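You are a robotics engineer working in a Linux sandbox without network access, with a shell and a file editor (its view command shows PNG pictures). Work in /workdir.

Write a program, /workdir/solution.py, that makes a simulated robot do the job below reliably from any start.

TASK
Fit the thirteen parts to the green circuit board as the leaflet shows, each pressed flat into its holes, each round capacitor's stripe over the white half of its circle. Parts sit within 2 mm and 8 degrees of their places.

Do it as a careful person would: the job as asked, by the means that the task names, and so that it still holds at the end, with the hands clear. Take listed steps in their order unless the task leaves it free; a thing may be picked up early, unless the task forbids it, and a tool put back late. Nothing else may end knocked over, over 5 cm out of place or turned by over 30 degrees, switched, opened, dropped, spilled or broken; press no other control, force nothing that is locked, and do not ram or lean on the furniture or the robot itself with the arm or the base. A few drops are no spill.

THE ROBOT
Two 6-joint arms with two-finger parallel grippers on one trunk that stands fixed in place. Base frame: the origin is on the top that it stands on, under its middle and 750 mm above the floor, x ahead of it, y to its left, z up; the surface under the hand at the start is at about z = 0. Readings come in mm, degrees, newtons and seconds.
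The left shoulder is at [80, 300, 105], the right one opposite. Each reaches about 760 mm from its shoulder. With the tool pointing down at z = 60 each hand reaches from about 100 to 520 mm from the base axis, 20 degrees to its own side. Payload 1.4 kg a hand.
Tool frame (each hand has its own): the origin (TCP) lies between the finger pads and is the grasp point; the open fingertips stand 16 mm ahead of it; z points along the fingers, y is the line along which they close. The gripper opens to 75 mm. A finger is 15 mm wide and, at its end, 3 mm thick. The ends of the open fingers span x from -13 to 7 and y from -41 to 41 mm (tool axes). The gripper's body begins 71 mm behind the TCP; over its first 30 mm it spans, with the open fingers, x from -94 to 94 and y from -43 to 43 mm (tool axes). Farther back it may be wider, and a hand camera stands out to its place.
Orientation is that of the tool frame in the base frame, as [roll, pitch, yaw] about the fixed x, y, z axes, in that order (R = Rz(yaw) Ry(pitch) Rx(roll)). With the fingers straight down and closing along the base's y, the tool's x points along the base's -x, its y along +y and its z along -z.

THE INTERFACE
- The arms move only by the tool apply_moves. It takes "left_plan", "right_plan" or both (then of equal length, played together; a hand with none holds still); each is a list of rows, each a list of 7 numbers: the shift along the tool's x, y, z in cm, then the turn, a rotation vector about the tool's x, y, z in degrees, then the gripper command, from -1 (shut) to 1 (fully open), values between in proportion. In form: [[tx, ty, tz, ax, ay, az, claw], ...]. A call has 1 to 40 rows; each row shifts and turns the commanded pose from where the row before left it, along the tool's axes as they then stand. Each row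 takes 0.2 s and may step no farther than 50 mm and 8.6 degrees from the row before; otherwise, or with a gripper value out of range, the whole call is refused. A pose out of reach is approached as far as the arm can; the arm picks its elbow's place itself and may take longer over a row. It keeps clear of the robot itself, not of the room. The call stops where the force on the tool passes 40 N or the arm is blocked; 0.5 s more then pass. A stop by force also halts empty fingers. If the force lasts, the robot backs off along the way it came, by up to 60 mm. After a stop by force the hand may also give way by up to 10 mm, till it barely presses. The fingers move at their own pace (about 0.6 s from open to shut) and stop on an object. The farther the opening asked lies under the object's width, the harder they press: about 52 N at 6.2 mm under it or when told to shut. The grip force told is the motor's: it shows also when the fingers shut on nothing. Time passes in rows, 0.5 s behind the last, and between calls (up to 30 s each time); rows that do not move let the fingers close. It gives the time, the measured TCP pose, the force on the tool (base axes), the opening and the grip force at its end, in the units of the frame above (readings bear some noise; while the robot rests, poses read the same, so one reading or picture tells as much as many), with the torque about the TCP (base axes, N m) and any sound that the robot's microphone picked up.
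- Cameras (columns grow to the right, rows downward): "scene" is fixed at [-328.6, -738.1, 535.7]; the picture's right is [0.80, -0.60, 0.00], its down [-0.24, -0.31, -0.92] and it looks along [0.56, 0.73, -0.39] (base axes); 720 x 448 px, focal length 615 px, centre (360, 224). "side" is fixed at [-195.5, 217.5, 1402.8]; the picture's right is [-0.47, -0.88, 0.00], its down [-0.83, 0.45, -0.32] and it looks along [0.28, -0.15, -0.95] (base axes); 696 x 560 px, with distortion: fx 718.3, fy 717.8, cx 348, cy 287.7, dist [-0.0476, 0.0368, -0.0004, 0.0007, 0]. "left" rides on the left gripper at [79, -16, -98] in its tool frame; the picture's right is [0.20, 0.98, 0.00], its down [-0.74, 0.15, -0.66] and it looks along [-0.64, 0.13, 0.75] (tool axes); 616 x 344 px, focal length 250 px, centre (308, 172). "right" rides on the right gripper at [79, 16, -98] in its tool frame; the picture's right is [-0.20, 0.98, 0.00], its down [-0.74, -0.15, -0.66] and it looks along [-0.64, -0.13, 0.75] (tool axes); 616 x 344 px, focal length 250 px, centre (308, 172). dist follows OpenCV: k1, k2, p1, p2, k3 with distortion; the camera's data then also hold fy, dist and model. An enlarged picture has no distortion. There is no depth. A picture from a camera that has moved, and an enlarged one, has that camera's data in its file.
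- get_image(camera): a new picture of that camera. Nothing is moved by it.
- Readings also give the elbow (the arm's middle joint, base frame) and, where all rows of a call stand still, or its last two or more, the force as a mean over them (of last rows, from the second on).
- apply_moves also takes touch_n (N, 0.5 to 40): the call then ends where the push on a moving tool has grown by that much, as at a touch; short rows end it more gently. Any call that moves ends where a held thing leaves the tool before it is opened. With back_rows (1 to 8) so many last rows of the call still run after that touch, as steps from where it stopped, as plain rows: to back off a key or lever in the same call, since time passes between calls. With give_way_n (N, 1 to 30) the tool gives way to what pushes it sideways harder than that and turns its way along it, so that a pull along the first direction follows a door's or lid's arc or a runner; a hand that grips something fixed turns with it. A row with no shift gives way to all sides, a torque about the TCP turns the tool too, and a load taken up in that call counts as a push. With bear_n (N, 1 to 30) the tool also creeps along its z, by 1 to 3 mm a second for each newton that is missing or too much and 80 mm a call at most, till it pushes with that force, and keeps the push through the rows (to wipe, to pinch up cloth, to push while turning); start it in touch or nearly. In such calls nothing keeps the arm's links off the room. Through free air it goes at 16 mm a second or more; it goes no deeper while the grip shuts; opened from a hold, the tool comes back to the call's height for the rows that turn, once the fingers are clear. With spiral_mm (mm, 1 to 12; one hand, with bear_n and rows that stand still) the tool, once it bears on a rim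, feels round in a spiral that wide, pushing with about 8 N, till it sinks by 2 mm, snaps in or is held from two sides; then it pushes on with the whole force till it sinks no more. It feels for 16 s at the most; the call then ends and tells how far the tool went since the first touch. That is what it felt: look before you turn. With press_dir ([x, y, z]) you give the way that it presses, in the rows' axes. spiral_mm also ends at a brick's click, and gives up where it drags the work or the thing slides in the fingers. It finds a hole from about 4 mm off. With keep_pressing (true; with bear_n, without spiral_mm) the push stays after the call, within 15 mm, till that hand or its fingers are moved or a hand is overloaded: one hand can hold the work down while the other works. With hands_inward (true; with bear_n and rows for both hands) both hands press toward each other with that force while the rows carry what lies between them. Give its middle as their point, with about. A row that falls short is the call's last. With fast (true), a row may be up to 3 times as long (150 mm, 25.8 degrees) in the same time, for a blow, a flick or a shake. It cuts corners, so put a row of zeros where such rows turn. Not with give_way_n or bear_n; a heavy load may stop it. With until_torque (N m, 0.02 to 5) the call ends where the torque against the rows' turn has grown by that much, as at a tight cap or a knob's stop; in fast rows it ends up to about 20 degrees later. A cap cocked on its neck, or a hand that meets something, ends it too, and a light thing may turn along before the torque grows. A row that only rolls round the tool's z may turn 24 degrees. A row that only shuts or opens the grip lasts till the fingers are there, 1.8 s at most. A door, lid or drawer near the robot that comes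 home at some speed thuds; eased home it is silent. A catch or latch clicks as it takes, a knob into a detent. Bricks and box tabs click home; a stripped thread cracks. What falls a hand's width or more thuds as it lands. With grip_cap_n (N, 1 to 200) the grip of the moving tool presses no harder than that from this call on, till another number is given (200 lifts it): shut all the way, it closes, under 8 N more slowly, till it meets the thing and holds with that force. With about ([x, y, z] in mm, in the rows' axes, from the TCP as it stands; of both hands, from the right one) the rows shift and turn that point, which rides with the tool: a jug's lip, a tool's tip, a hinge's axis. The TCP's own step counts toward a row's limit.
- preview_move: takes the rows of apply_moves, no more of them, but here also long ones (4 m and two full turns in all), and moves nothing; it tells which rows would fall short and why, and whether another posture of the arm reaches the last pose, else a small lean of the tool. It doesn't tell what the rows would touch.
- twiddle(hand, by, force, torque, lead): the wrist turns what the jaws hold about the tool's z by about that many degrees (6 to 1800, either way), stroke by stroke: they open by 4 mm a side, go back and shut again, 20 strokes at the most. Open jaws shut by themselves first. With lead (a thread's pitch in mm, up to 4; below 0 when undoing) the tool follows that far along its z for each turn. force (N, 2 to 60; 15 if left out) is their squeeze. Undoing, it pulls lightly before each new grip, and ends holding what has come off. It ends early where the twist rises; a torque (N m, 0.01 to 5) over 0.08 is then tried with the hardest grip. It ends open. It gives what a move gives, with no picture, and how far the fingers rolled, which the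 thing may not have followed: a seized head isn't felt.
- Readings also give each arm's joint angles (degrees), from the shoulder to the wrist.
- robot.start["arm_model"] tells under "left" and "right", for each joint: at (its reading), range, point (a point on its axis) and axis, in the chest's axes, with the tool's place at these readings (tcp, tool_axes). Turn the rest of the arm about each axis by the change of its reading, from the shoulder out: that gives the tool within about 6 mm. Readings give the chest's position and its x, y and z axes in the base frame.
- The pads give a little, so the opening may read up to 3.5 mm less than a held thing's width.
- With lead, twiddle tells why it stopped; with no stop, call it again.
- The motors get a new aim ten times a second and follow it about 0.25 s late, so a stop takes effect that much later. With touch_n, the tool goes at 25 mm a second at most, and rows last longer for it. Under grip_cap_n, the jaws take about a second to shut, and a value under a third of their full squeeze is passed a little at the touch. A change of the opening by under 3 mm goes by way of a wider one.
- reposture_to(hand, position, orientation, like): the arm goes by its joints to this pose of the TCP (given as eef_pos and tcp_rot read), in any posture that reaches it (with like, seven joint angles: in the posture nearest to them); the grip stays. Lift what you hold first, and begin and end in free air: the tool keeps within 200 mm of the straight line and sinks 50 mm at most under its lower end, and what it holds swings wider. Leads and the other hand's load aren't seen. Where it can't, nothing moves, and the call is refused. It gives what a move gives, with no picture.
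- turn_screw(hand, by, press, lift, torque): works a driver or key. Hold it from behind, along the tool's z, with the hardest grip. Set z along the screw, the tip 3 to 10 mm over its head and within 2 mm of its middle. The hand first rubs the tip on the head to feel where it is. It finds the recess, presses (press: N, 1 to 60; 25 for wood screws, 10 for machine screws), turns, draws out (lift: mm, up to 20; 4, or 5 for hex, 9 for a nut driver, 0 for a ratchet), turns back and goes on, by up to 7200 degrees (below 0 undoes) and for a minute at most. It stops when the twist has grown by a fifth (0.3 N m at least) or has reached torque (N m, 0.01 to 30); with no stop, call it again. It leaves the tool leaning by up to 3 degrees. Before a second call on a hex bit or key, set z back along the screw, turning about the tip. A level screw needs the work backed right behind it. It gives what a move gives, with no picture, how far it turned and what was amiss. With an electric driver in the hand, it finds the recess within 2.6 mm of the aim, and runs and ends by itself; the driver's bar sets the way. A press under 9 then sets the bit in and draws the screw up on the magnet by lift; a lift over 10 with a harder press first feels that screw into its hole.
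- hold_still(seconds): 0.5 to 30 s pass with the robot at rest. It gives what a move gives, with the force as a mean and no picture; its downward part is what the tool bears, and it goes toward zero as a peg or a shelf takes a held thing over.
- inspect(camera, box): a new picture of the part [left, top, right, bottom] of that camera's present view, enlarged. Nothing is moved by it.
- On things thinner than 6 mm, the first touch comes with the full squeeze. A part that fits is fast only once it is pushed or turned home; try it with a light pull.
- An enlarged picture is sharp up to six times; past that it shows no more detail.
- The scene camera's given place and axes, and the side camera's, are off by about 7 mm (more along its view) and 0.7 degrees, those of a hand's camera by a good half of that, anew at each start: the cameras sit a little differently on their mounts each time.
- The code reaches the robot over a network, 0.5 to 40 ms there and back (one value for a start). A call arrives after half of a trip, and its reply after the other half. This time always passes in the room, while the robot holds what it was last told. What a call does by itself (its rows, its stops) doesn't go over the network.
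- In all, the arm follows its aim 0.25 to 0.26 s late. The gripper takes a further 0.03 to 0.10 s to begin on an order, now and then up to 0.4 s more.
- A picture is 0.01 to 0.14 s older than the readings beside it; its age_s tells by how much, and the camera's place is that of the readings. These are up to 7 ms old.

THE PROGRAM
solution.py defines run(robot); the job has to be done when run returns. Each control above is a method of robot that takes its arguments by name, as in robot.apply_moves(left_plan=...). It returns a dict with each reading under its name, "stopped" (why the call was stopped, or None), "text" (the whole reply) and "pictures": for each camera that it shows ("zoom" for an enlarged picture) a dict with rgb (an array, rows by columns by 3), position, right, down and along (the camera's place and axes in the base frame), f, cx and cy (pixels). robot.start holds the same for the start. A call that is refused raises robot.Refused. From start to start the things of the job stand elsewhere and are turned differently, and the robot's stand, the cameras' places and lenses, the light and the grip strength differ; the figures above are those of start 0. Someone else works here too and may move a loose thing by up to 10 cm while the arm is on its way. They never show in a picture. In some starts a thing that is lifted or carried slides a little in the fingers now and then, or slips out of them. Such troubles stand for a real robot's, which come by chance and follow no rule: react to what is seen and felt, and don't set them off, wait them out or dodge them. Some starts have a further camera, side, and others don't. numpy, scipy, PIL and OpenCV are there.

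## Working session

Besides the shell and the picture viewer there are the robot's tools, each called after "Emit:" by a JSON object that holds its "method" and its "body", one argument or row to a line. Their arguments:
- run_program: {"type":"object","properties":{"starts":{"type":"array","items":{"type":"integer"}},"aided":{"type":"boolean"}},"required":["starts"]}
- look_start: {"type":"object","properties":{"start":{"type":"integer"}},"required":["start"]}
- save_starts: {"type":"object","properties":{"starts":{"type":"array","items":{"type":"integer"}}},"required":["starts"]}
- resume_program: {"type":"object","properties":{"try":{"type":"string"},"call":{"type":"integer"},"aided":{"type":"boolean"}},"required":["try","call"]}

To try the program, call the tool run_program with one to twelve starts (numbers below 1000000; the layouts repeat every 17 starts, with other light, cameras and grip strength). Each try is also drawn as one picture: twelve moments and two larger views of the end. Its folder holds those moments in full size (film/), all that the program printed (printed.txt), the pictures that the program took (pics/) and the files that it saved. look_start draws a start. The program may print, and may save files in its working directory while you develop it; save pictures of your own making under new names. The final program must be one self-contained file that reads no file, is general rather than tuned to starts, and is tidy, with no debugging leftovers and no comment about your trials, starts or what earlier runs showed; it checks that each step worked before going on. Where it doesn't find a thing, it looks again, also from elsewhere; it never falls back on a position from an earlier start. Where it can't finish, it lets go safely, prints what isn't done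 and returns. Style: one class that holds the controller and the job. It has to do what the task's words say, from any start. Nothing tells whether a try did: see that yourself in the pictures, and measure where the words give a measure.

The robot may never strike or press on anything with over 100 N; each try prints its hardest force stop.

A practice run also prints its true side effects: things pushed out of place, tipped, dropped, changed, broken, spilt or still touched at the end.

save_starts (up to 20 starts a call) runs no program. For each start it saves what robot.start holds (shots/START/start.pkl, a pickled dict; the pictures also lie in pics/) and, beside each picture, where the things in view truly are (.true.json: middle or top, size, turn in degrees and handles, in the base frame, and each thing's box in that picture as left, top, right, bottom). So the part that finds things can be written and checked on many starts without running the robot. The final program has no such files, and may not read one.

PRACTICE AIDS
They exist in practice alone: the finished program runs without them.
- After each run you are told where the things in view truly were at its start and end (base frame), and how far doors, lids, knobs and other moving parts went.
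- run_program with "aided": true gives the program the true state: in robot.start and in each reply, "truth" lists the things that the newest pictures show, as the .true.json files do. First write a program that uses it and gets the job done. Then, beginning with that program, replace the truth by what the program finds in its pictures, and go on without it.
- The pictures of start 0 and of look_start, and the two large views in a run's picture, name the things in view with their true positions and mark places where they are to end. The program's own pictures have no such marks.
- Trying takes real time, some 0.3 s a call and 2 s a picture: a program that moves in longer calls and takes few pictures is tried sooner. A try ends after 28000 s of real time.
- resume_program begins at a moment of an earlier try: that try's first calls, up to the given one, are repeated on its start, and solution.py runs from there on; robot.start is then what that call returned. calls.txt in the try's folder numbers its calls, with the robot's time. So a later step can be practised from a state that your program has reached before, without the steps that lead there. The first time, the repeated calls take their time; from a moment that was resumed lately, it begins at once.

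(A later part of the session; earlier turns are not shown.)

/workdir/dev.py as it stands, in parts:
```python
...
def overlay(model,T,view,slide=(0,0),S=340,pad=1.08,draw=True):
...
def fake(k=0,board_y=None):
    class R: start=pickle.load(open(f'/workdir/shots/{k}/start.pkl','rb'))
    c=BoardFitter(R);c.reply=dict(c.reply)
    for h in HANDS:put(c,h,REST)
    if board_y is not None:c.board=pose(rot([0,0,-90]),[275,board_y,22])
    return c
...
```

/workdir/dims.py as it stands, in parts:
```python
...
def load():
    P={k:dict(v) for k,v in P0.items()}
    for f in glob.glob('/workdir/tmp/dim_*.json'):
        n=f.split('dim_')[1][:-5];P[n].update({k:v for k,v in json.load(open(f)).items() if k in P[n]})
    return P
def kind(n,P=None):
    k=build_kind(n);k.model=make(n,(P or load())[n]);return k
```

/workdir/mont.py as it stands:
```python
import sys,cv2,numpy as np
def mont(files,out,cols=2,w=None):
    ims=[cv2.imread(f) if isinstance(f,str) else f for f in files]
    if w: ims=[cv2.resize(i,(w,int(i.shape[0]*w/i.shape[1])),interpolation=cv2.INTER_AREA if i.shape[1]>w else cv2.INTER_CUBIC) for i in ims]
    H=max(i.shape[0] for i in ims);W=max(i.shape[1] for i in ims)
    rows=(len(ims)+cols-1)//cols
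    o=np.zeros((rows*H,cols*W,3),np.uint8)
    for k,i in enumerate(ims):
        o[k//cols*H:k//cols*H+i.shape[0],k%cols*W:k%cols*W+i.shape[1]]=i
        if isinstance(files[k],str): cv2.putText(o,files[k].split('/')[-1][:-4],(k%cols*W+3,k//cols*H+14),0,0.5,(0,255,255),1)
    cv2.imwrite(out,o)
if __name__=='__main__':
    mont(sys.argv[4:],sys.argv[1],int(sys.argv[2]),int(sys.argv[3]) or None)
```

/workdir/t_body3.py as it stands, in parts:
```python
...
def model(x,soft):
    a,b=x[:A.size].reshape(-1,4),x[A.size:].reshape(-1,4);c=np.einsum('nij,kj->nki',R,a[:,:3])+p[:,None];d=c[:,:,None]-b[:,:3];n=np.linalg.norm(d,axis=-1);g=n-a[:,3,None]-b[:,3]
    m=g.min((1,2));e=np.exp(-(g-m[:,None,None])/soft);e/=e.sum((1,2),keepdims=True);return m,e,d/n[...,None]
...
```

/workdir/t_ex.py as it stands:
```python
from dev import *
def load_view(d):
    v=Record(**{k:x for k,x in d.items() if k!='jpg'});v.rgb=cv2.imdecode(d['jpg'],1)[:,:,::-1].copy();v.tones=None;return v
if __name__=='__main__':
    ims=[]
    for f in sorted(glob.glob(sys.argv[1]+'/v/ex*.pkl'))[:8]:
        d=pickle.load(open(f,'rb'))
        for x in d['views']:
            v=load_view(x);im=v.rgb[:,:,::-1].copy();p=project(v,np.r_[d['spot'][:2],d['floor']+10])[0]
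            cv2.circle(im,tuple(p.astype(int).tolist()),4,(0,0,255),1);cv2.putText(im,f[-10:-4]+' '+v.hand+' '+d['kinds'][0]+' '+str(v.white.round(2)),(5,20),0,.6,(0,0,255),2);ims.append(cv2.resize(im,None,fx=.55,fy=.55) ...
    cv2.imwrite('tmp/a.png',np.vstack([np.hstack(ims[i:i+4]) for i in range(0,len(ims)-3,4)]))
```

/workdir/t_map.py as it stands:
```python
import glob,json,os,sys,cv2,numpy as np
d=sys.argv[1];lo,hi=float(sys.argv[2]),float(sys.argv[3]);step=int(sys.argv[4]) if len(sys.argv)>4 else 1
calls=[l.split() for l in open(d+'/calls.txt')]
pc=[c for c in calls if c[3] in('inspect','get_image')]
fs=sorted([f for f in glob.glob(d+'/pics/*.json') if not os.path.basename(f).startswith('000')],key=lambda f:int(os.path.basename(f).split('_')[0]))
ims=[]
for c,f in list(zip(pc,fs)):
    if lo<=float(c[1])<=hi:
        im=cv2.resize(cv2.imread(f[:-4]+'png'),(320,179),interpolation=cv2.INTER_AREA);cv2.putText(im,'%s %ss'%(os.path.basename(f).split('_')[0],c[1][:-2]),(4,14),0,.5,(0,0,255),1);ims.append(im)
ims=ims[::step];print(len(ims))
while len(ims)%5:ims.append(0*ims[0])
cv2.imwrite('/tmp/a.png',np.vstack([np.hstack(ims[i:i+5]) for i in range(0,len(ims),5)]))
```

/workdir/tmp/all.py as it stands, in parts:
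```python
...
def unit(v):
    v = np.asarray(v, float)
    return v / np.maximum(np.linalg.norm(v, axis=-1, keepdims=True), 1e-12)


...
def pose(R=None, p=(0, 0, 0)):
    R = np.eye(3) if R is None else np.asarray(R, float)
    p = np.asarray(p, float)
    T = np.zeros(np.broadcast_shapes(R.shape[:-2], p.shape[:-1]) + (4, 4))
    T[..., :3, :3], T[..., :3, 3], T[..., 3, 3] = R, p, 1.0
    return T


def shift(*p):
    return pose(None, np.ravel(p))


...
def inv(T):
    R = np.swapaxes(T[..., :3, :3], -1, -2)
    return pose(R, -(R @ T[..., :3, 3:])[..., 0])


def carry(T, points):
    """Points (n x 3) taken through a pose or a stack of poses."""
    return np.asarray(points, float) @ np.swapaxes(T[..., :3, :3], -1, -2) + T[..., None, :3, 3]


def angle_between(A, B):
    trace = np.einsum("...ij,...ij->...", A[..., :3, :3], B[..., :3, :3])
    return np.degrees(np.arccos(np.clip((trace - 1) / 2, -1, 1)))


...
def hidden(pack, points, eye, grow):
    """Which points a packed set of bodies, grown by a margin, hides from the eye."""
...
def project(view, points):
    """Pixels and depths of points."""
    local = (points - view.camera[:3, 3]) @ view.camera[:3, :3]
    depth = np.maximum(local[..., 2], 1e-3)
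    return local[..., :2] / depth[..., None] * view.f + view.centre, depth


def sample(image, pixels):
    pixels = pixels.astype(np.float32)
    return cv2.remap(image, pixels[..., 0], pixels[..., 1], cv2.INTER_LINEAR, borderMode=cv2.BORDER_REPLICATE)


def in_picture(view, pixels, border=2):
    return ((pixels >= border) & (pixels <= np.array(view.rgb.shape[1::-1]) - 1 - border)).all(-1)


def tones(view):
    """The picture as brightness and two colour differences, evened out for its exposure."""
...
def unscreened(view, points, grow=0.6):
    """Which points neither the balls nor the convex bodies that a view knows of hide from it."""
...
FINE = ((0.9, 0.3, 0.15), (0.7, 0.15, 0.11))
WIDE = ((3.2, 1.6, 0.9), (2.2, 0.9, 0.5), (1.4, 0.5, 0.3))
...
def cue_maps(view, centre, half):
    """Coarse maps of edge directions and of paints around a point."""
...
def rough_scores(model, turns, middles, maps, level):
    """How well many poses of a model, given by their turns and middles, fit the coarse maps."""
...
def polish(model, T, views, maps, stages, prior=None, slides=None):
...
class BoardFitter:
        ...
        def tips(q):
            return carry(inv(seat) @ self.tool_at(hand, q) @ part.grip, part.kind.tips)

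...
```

View /tmp/a.png

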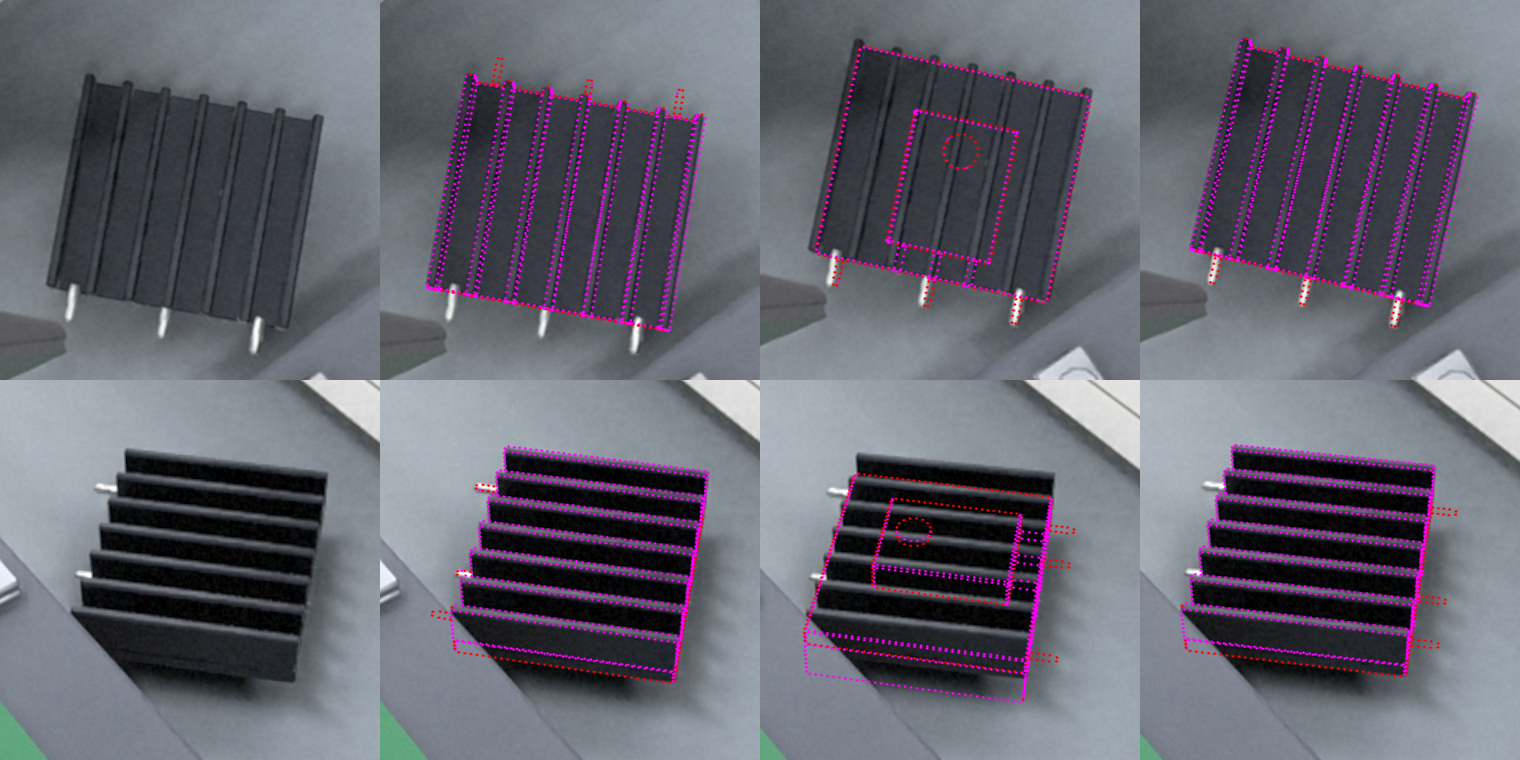

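```bash
cd /workdir; export OMP_NUM_THREADS=1; ls -d runs/034* runs/029* runs/027* | wc -l; ls runs/034*/v/ex*.pkl | wc -l; ls runs/027*/v/ex*.pkl | wc -l;  ls runs/029*/v/ex*.pkl | wc -l; cat > t_tw.py <<'E'
from dev import *
from t_ex import load_view
import time
c=fake()
part=int(sys.argv[1]);out=[]
fs=sorted(glob.glob('runs/034*/v/ex*.pkl')+glob.glob('runs/027*/v/ex*.pkl')+glob.glob('runs/029*/v/ex*.pkl'))
t0=time.time()
for f in fs[part::2]:
    d=pickle.load(open(f,'rb'))
    if not d['fit']:continue
    name,P,slides=d['fit'];k=c.kinds[name];views=[load_view(x) for x in d['views']]
    if len(views)!=len(slides):continue
    ctr=carry(P,[k.model.middle])[0];maps=[cue_maps(v,ctr,k.model.radius+15) for v in views]
    poses=P@k.twins
    if k.round:
        scores = rough_scores(k.model, poses[:, :3, :3], carry(poses, [k.model.middle])[:, 0], maps, 1).reshape(2, -1)
        peaks = (scores >= np.roll(scores, 1, 1)) & (scores >= np.roll(scores, -1, 1))
        poses = np.r_[[P],poses.reshape(2, -1, 4, 4)[np.arange(2)[:, None], np.argsort(np.where(peaks, -scores, 1e9))[:, :3]].reshape(-1, 4, 4)]
    fits=[polish(k.model,T,views,maps,WIDE[2:]+FINE[:1],slides=slides) for T in poses]
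    out.append((f,name,P,[x and dict(vars(x)) for x in fits]))
pickle.dump(out,open('tmp/tw%d.pkl'%part,'wb'));print(len(out),time.time()-t0)
E
python3 t_tw.py 0 & python3 t_tw.py 1; wait
```

```text
34
644
475
578
330 46.60076189041138
338 46.65945911407471
```

```bash
cd /workdir; export OMP_NUM_THREADS=1; cat > t_tw2.py <<'E'
from dev import *
from t_ex import load_view
c=fake()
def pin_evidence(kind, fit, views):
    spots = (kind.tips[:, None] * np.c_[np.ones((6, 2)), np.linspace(0.15, 0.8, 6)]).reshape(-1, 3)
    total = []
    for view, slide in zip(views, fit.slides):
        P = shift(view.camera[:3, :2] @ slide) @ fit.pose
        points, eye = carry(P, spots), view.camera[:3, 3]
        across = np.cross(P[:3, 2], unit(P[:3, 3] - eye))
        seen = ~hidden(kind.model.body, spots, carry(inv(P), [eye])[0], 0.2) & unscreened(view, points) & in_picture(view, project(view, points)[0])
        light = sample(tones(view), project(view, points[:, None] + np.arange(-7, 8)[:, None] / 4 * unit(across))[0])[..., 0]
        one, two = light[:, 4:-4] - light[:, :-8], light[:, 4:-4] - light[:, 8:]
        ridge = np.maximum(np.minimum(one, two), DARK*np.minimum(-one, -two)).clip(0)
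        shown = (ridge ** 2 / (ridge ** 2 + STEP ** 2) - BASE) * seen[:, None]
        total.append(shown.reshape(len(kind.tips), 6, -1).sum(1).max(1).sum() * np.linalg.norm(across))
    return sum(total)
D=pickle.load(open('tmp/tw0.pkl','rb'))+pickle.load(open('tmp/tw1.pkl','rb'))
rows=[]
SETS=[(0,.07,.25),(0,.04,.25),(0,.12,.2),(.5,.07,.25),(1,.07,.3)]
for f,name,P,fits in D:
    k=c.kinds[name];d=pickle.load(open(f,'rb'));views=[load_view(x) for x in d['views']]
    fits=[Record(**x) for x in fits if x];ev=[]
    for DARK,STEP,BASE in SETS: ev.append([pin_evidence(k,x,views) for x in fits])
    rows.append(dict(f=f,name=name,same=np.array([angle_between(x.pose,P@k.symmetries).min()<25 for x in fits]),flip=np.array([x.pose[:3,2]@P[:3,2]<.7 for x in fits]),score=np.array([x.score for x in fits]),ev=np.array(ev),up=P[2,2]))
pickle.dump(rows,open('tmp/tw_rows.pkl','wb'))
E
python3 t_tw2.py; cat > t_tw3.py <<'E'
import pickle,numpy as np
np.set_printoptions(precision=0,suppress=True,linewidth=200)
R=pickle.load(open('tmp/tw_rows.pkl','rb'))
for name in sorted({r['name'] for r in R}):
    rs=[r for r in R if r['name']==name and r['same'].any() and (~r['same']).any()]
    print(name,len(rs))
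    for s,w in [(0,0),(0,1.5),(0,3),(1,3),(2,3),(3,3),(4,3)]:
        L=np.sort([ (r['score']+w*r['ev'][s])[r['same']].max()-(r['score']+w*r['ev'][s])[~r['same']].max() for r in rs])
        print('   ',s,w,L[:12],np.median(L).round())
E
python3 t_tw3.py
```

```text
black heat sink 48
    0 0 [-9.  6.  7.  7.  7. 12. 14. 14. 16. 17. 18. 18.] 30.0
    0 1.5 [-15.  -2.  18.  38.  41.  42.  44.  44.  46.  46.  49.  51.] 62.0
    0 3 [-21.  -9.  19.  52.  54.  56.  68.  69.  72.  76.  79.  83.] 97.0
    1 3 [-21.  -9.  18.  53.  55.  59.  73.  76.  82.  82.  83.  86.] 100.0
    2 3 [-19.  -6.  19.  48.  49.  51.  59.  60.  60.  62.  67.  73.] 90.0
    3 3 [-21. -10.  20.  45.  49.  56.  68.  69.  75.  76.  79.  82.] 97.0
    4 3 [-23. -14.  21.  40.  47.  59.  66.  68.  75.  78.  81.  82.] 96.0
choke 44
    0 0 [ 98. 110. 117. 121. 129. 133. 148. 153. 154. 161. 165. 171.] 210.0
    0 1.5 [144. 147. 158. 160. 172. 172. 183. 188. 188. 192. 197. 204.] 228.0
    0 3 [183. 184. 189. 196. 200. 203. 210. 211. 216. 217. 218. 221.] 245.0
    1 3 [182. 186. 190. 198. 199. 204. 207. 213. 214. 216. 217. 219.] 243.0
    2 3 [179. 181. 184. 192. 198. 199. 203. 208. 214. 214. 216. 219.] 241.0
    3 3 [183. 184. 189. 196. 198. 203. 204. 208. 211. 214. 216. 220.] 241.0
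    4 3 [183. 187. 187. 195. 197. 202. 203. 205. 208. 212. 216. 219.] 238.0
coil 39
    0 0 [-6. -6. -6. -4.  1.  1.  2.  3.  8.  8. 10. 12.] 59.0
    0 1.5 [-6. -6. -6. -4.  1.  1.  2.  3.  8.  9. 11. 12.] 79.0
    0 3 [-7. -6. -5. -4.  1.  1.  2.  3.  8. 10. 11. 13.] 96.0
    1 3 [-7. -6. -5. -4.  1.  1.  2.  3.  8. 10. 10. 12.] 102.0
    2 3 [-7. -6. -6. -4.  1.  1.  2.  3.  8. 11. 13. 13.] 89.0
    3 3 [-7. -6. -5. -4.  1.  1.  2.  3.  8. 10. 11. 13.] 96.0
    4 3 [-7. -6. -5. -4.  1.  1.  2.  3.  8. 10. 11. 13.] 100.0
film capacitor 106
    0 0 [-10. -10.  -7.  -5.  -5.  -4.  -2.  -2.  -1.  -1.   1.   1.] 25.0
    0 1.5 [-15. -10.  -9.  -7.  -6.  -5.  -4.  -2.  -1.  -1.  -0.   1.] 44.0
    0 3 [-20. -13. -10. -10.  -7.  -7.  -3.  -2.  -2.  -1.   1.   1.] 61.0
    1 3 [-22. -14. -11. -10.  -7.  -7.  -4.  -3.  -1.  -1.  -0.   2.] 64.0
    2 3 [-17. -11.  -9.  -8.  -7.  -6.  -3.  -2.  -1.  -1.   0.   1.] 54.0
    3 3 [-20. -13. -10. -10.  -7.  -4.  -3.  -2.  -2.  -1.   0.   3.] 63.0
    4 3 [-22. -13. -11. -10.  -8.  -3.  -2.  -2.  -1.   0.   1.   4.] 64.0
inlet 47
    0 0 [ 4.  7. 12. 13. 14. 14. 14. 14. 15. 15. 16. 16.] 20.0
    0 1.5 [10. 13. 13. 13. 13. 16. 17. 18. 19. 19. 19. 20.] 24.0
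    0 3 [12. 13. 14. 14. 14. 15. 16. 17. 18. 18. 21. 21.] 26.0
    1 3 [ 9. 11. 12. 12. 13. 13. 14. 16. 16. 17. 18. 19.] 25.0
    2 3 [13. 13. 14. 14. 15. 17. 17. 18. 18. 19. 19. 21.] 26.0
    3 3 [12. 13. 14. 14. 14. 15. 16. 17. 18. 18. 21. 21.] 26.0
    4 3 [14. 15. 15. 15. 16. 17. 18. 19. 19. 21. 22. 23.] 28.0
large capacitor 38
    0 0 [-8.  6. 19. 19. 20. 24. 29. 33. 39. 39. 39. 41.] 49.0
    0 1.5 [-7.  6. 10. 19. 20. 22. 29. 33. 39. 39. 39. 41.] 49.0
    0 3 [-7.  1.  6. 19. 20. 20. 29. 33. 39. 39. 39. 41.] 49.0
    1 3 [-7.  1.  7. 19. 20. 20. 29. 33. 39. 39. 39. 41.] 49.0
    2 3 [-7.  2.  6. 19. 20. 21. 29. 33. 39. 39. 39. 41.] 49.0
    3 3 [-7.  1.  6. 19. 20. 20. 29. 33. 39. 39. 39. 41.] 49.0
    4 3 [-6.  1.  5. 19. 20. 20. 29. 33. 39. 39. 39. 41.] 49.0
silver heat sink 41
    0 0 [-11.   1.   1.   2.   2.  10.  12.  17.  17.  20.  21.  21.] 35.0
    0 1.5 [31. 32. 37. 37. 42. 44. 45. 54. 56. 58. 58. 59.] 69.0
    0 3 [59. 63. 74. 74. 75. 77. 86. 86. 87. 92. 92. 95.] 101.0
    1 3 [62. 65. 77. 78. 78. 78. 88. 91. 93. 95. 96. 98.] 106.0
    2 3 [54. 59. 67. 67. 70. 72. 76. 77. 79. 83. 83. 84.] 95.0
    3 3 [63. 65. 74. 74. 74. 77. 86. 86. 87. 92. 93. 95.] 101.0
    4 3 [62. 65. 72. 73. 73. 80. 83. 86. 89. 91. 94. 96.] 102.0
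small capacitor 135
    0 0 [-5. -2.  1.  1.  1.  3.  5.  6. 11. 13. 15. 16.] 40.0
    0 1.5 [-4. -2. -0.  2.  3.  4.  6.  8. 11. 13. 15. 16.] 44.0
    0 3 [-3. -2. -1.  3.  5.  6.  6. 10. 12. 13. 15. 16.] 45.0
    1 3 [-3. -2. -2.  4.  4.  5.  6. 10. 12. 13. 15. 16.] 45.0
    2 3 [-4. -2. -0.  3.  5.  5.  6.  9. 12. 13. 15. 16.] 45.0
    3 3 [-4. -2. -1.  3.  6.  6.  6. 10. 12. 13. 15. 16.] 45.0
    4 3 [-4. -3. -1.  3.  4.  6.  7. 10. 12. 13. 15. 16.] 45.0
terminal 67
    0 0 [ 9. 13. 13. 14. 14. 16. 18. 19. 22. 25. 25. 26.] 37.0
    0 1.5 [11. 15. 16. 16. 19. 22. 25. 32. 34. 36. 38. 38.] 61.0
    0 3 [12. 17. 18. 18. 20. 21. 29. 36. 37. 38. 46. 49.] 80.0
    1 3 [11. 13. 16. 16. 19. 21. 34. 35. 37. 39. 45. 51.] 81.0
    2 3 [12. 18. 18. 19. 20. 22. 24. 36. 36. 38. 44. 48.] 77.0
    3 3 [ 3.  6.  9. 14. 15. 29. 36. 37. 38. 46. 48. 50.] 79.0
    4 3 [ 1.  4.  6. 12. 13. 30. 36. 37. 44. 44. 52. 56.] 80.0
transformer 49
    0 0 [62. 63. 69. 69. 70. 70. 72. 73. 73. 73. 73. 74.] 86.0
    0 1.5 [62. 69. 69. 70. 70. 72. 73. 73. 73. 73. 74. 76.] 86.0
    0 3 [62. 69. 69. 70. 71. 72. 73. 73. 73. 73. 74. 76.] 86.0
    1 3 [62. 69. 69. 70. 71. 72. 73. 73. 73. 73. 74. 76.] 86.0
    2 3 [62. 69. 69. 70. 70. 72. 73. 73. 73. 73. 74. 76.] 86.0
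    3 3 [62. 69. 69. 70. 71. 72. 73. 73. 73. 73. 74. 76.] 86.0
    4 3 [62. 69. 69. 70. 71. 72. 73. 73. 73. 73. 74. 76.] 86.0
varistor 54
    0 0 [19. 21. 23. 25. 25. 26. 27. 27. 27. 28. 29. 30.] 37.0
    0 1.5 [36. 40. 42. 44. 44. 46. 48. 48. 50. 50. 52. 52.] 62.0
    0 3 [53. 55. 57. 62. 64. 68. 68. 69. 73. 74. 74. 74.] 86.0
    1 3 [56. 60. 63. 64. 69. 69. 71. 73. 74. 76. 76. 78.] 90.0
    2 3 [46. 48. 51. 55. 60. 61. 62. 64. 65. 66. 68. 69.] 78.0
    3 3 [56. 56. 57. 62. 64. 68. 68. 69. 73. 74. 74. 74.] 86.0
    4 3 [58. 59. 61. 62. 65. 67. 68. 70. 74. 74. 74. 75.] 87.0
```

```bash
cd /workdir; export OMP_NUM_THREADS=1; cat > t_tw4.py <<'E'
from dev import *
from t_ex import load_view
c=fake()
R=pickle.load(open('tmp/tw_rows.pkl','rb'));D={x[0]:x for x in pickle.load(open('tmp/tw0.pkl','rb'))+pickle.load(open('tmp/tw1.pkl','rb'))}
ims=[]
for name,n in (('black heat sink',3),('film capacitor',12),('coil',3)):
    rs=[r for r in R if r['name']==name and r['same'].any() and (~r['same']).any()]
    for r in rs: t=r['score']+3*r['ev'][1];r['L']=t[r['same']].max()-t[~r['same']].max();r['best']=np.argmax(t)
    for r in sorted(rs,key=lambda r:r['L'])[:n]:
        f,_,P,fits=D[r['f']];fit=[x for x in fits if x][r['best']];d=pickle.load(open(f,'rb'));views=[load_view(x) for x in d['views']]
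        im=np.hstack([overlay(c.kinds[name].model,fit['pose'],v,s,S=230,pad=1.3) for v,s in zip(views,fit['slides'])]+[np.zeros((230,230,3),np.uint8)]*(2-len(views)))
        cv2.putText(im,'%s %.0f up %.1f'%(f[5:].replace('_start',' ').replace('/v/',' ')[:-4],r['L'],fit['pose'][2,2]),(3,14),0,.5,(0,255,255),1);ims.append(im)
cv2.imwrite('/tmp/a.png',np.vstack([np.hstack(ims[i:i+3]) for i in range(0,len(ims),3)]))
E
python3 t_tw4.py
```

```text
(no output)
```

View /tmp/a.png

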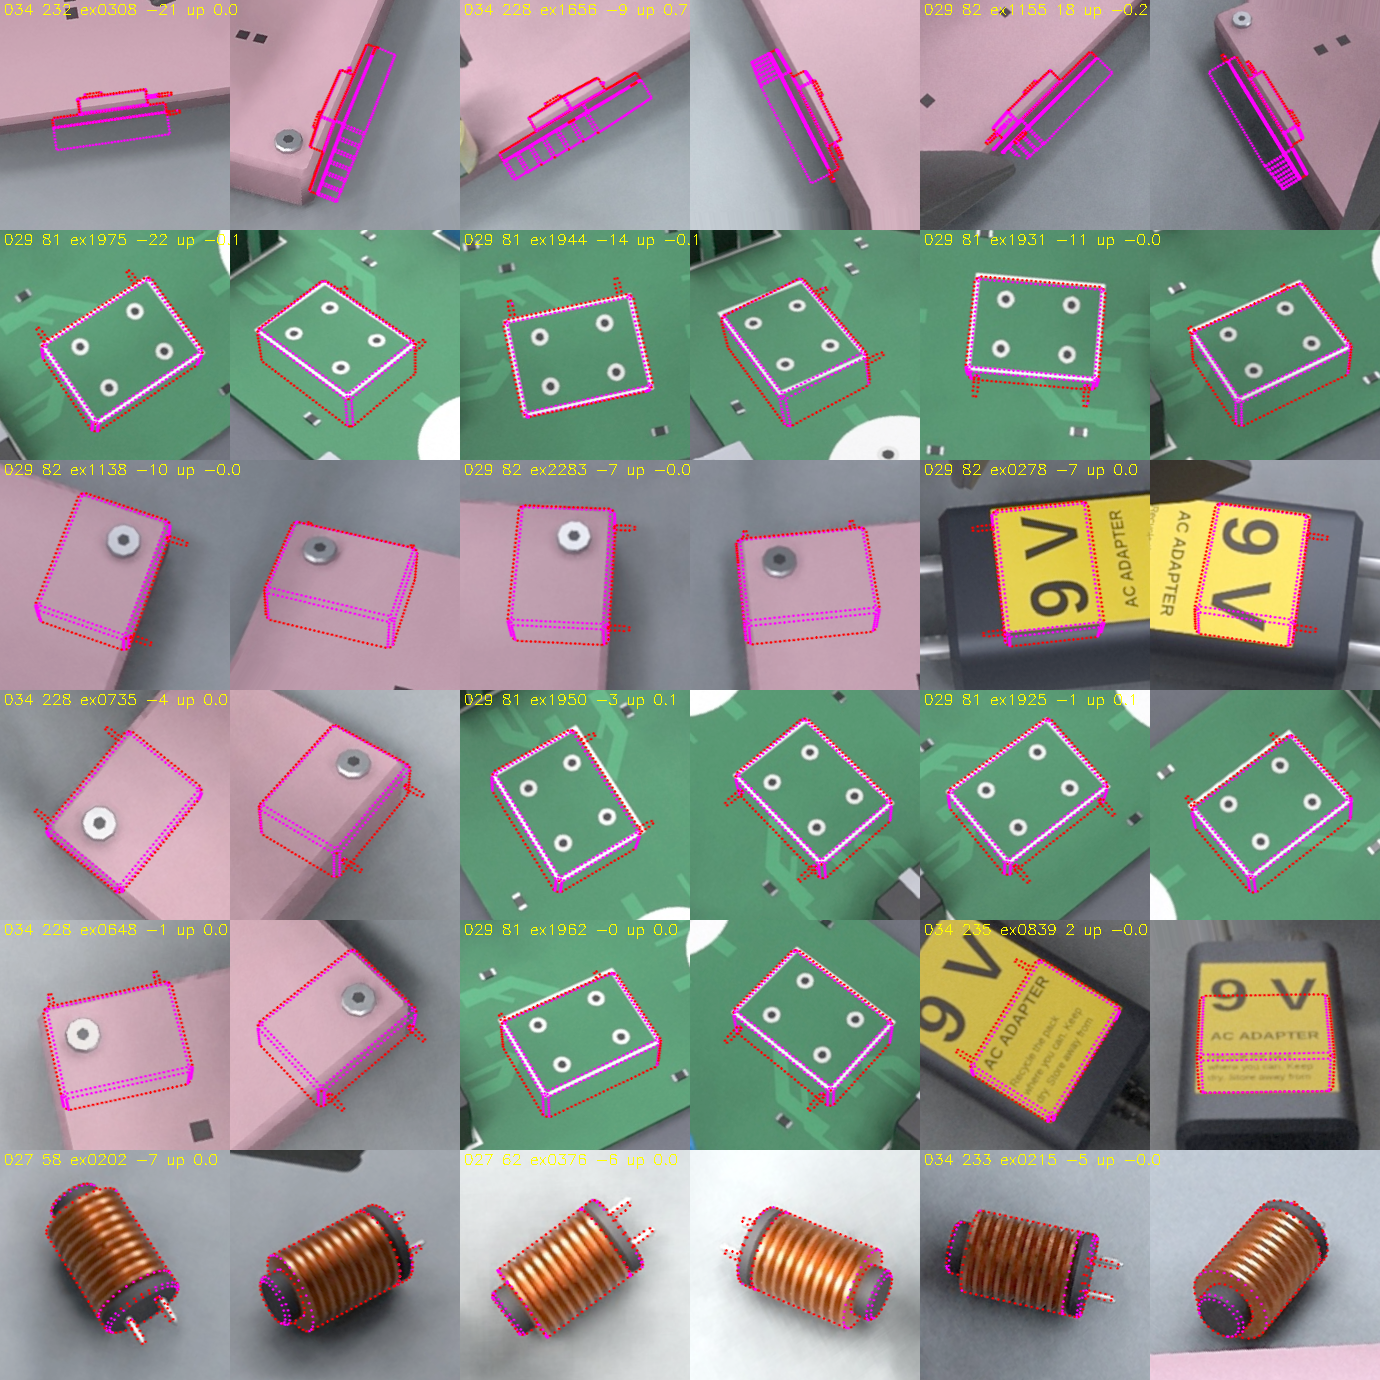

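```bash
cd /workdir; export OMP_NUM_THREADS=1; cat ed.py; grep -n "lead\b" src/*.py x_dev.py | cut -c1-170; grep -n "DETOUR\|HOPELESS" src/*.py | cut -c1-200; grep -n "def listen" -A28 src/m_control.py; grep -n "def sits_well" -A8 src/i_grasps.py; grep -n "def gaps" -A14 src/g_space.py;  grep -n "def part_block" -A8 src/*.py; python3 t_map.py runs/043_start264 1935 2005 2
```

```text
def sub(f,a,b):
    s=open('/workdir/src/'+f).read();assert s.count(a)==1,(f,a,s.count(a));open('/workdir/src/'+f,'w').write(s.replace(a,b))
def swap(f,name,new):
    """replace a whole def (method or function) by name"""
    import re
    s=open('/workdir/src/'+f).read();m=re.search(r'^( *)def '+name+r'\(',s,re.M);assert m,(f,name);ind=m[1]
    e=re.compile(r'\n+(?='+' {0,%d}'%len(ind)+r'[^ \n])').search(s,m.end());end=e.start() if e else len(s.rstrip('\n'))
    open('/workdir/src/'+f,'w').write(s[:m.start()]+new.strip('\n')+s[end:])
src/a_geom.py:185:    """How far the soft joints' commands must lead for a point of the tool frame to push with a force."""
src/e_search.py:185:    """Try the poses in which a part's body looks alike, and keep the best; its lead tells how clear that is."""
src/e_search.py:195:    lead = best.score - (rival.score if rival else 0)
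src/e_search.py:198:        best.lead = lead
src/h_errors.py:33:def usual_lead(hand, q, way):
src/h_errors.py:34:    """How far the joints' commands must lead for them to come to rest at q; each comes in its way, from -1 to 1."""
src/m_control.py:295:            leads = usual_lead(hand, way[1:], np.diff(way, axis=0))
src/m_control.py:355:        lead = usual_lead(hand, q[-1], (q[-1] - self.true_joints(hand)) / 0.3)
src/m_control.py:356:        return self.motor_joints(hand, np.r_[q, q[-1:]], -lead) + lead
src/m_control.py:361:    def strain(self, hand, q, lead):
src/m_control.py:362:        """Let the joints' commands run ahead of true joint angles, at which the tool is held up, by a lead."""
src/m_control.py:363:        goal = self.motor_joints(hand, q, -lead) + lead
x_dev.py:128:    def strain(s,h,q,lead):
x_dev.py:129:        super().strain(h,q,lead)
x_dev.py:130:        if s.reply[h+'_wrist_force'][2]<-10:say('     strain lead',lead,'F',s.reply[h+'_wrist_force'])
x_dev.py:147:        s.stamp('examine',np.round(spot),*((f.kind.name,carry(f.pose,[f.kind.model.middle])[0].round(),'up',f.pose[2,:3],'sup %.2f col %.2f score %.0f lead %
src/m_control.py:8:DETOUR, HOPELESS = 14.0, 24.0
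src/p_plan.py:134:            offer(hand, k[0], option.cost[k[0]] + DETOUR)
src/r_job.py:8:        shove = None if on_board or (plan and plan.cost < HOPELESS) else self.plan_drag(part)
src/r_job.py:9:        if shove and (not plan or plan.cost > HOPELESS + 3 * (shove.cost + 1)):
258:    def listen(self, hand, path):
259-        """Keep track of which parts are fast as an arm's joints go along a path: one snaps as it goes home, and pops as it comes out."""
260-        heard, part = str(self.reply.get("heard")), self.held[hand]
261-        if "snap" in heard and part:
262-            part.fast = True
263-        if "pop" in heard:
264-            q = joint_path(hand, [path[0], *path], 0.3)
265-            swept = place_balls(self.tool_at(hand, q + self.joint_errors(hand, q)), self.tool_balls(hand)).reshape(-1, 4)
266-            fitted = [other for other in self.parts if other.fitted]
267-            near = [other for other in fitted if gaps(swept, [other.block]) < 12] + [part] * bool(part)
268-            for suspect in near or fitted:
269-                suspect.fast = suspect.sure = False
270-
271-    def resume(self, hand, after=0):
272-        """Set the commanded pose anew, to where the tool is: it drifts over many calls, and is unknown after a stop."""
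273-        if self.calls[hand] >= after:
274-            with suppress(Trouble):
275-                T, q = self.reading(hand), self.joints(hand)
276-                self.reply = self.call("reposture_to", hand=hand, position=list(self.reply[hand + "_eef_pos"]),
277-                                       orientation=list(self.reply[hand + "_tcp_rot"]), like=list(self.reply[hand + "_joint angles"]))
278-                self.aim[hand], self.calls[hand] = T, 0
279-                self.listen(hand, [q])
280-
281-    def set_fingers(self, hand, width):
282-        self.width[hand] = min(width, OPEN)
283-        self.follow(hand, [self.aimed_joints(hand)] * 2)
284-
285-    def travel(self, hand, goal, onward=()):
286-        """Go through free air to true joint angles, provided that the arm may go on from there to some tool poses."""
122:def sits_well(found):
123-    """Whether a part that has this pose against its seat is flat on the board and straight in its place."""
124-    turned = rotvec(found)
125-    return np.hypot(*found[:2, 3]) < 1.5 and found[2, 3] < 1.2 and np.hypot(*turned[:2]) < 4.5 and abs(turned[2]) < 5.5
11:def gaps(balls, blocks, horizon=40.0):
12-    """The least distance of each set of balls (..., n, 4) from the blocks, up to a horizon."""
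13-    flat = balls.reshape(-1, 4).astype(np.float32)
14-    least = np.full(len(flat), horizon, np.float32)
15-    low, high = (flat[:, :3] - flat[:, 3:]).min(0, initial=np.inf), (flat[:, :3] + flat[:, 3:]).max(0, initial=-np.inf)
16-    for b in blocks:
17-        centre, reach = b.pose[:3, 3].astype(np.float32), (np.abs(b.pose[:3, :3]) @ b.half + horizon).astype(np.float32)
18-        if (centre + reach < low).any() or (centre - reach > high).any():
19-            continue
20-        k = np.flatnonzero(np.abs(flat[:, 2] - centre[2]) - flat[:, 3] < reach[2])
21-        for axis in (1, 0):
22-            k = k[np.abs(flat[k, axis] - centre[axis]) - flat[k, 3] < reach[axis]]
23-        local = np.abs((flat[k, :3] - centre) @ b.pose[:3, :3].astype(np.float32))
24-        if b.round:
25-            local[:, 0], local[:, 1] = np.hypot(local[:, 0], local[:, 1]), -1e3
src/i_grasps.py:59:def part_block(kind, T, pins=0.0):
src/i_grasps.py-60-    """A block over a part's body, and over so much of its pins."""
src/i_grasps.py-61-    half = kind.size / 2
src/i_grasps.py-62-    return block(T, half[0], half[1], (-pins, kind.size[2]), kind.round)
src/i_grasps.py-63-
src/i_grasps.py-64-
src/i_grasps.py-65-def skin_gaps(T, widths, blocks):
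src/i_grasps.py-66-    """How far the fingers, at each pose and opening, stay from the blocks."""
src/i_grasps.py-67-    least, widths = np.empty(len(T)), np.round(widths + np.zeros(len(T)))
7
```

View /tmp/a.png

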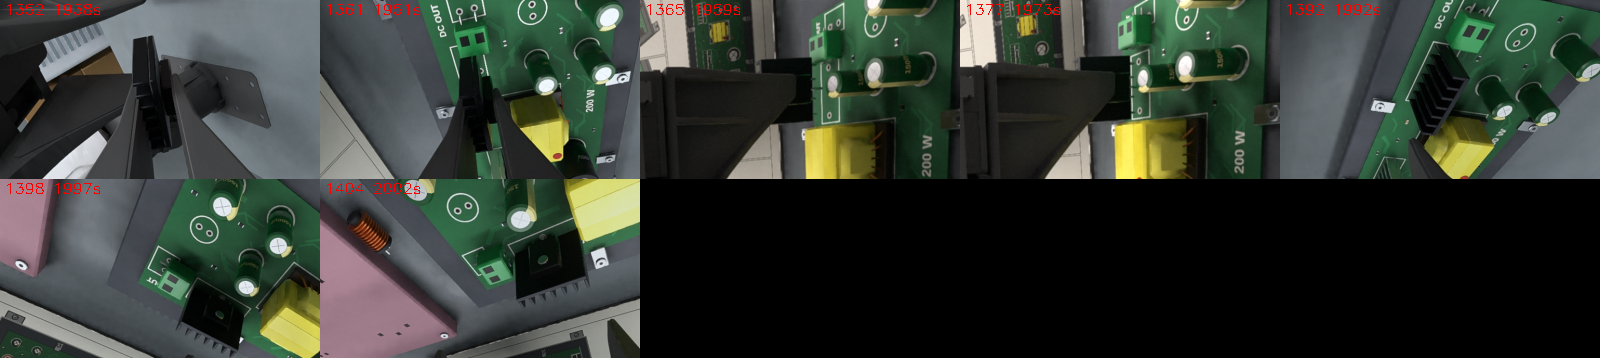

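```bash
cd /workdir; python3 t_map.py runs/043_start264 1885 1930 1; awk '$2>1893 && $2<1925' runs/043_start264/calls.txt | cut -c1-120
```

```text
7
1255 1898.5 s apply_moves
1256 1898.6 s preview_move
1257 1900.7 s apply_moves
1258 1900.7 s inspect
1259 1900.7 s preview_move
1260 1903.2 s apply_moves
1261 1903.2 s inspect
1262 1904.1 s preview_move
1263 1908.8 s apply_moves
1264 1908.8 s inspect
1265 1910.3 s apply_moves
1266 1912.2 s apply_moves
1267 1913.3 s apply_moves
1268 1915.0 s apply_moves
1269 1915.0 s inspect
1270 1915.3 s preview_move
1271 1918.4 s apply_moves
1272 1918.4 s inspect
1273 1918.5 s preview_move
```

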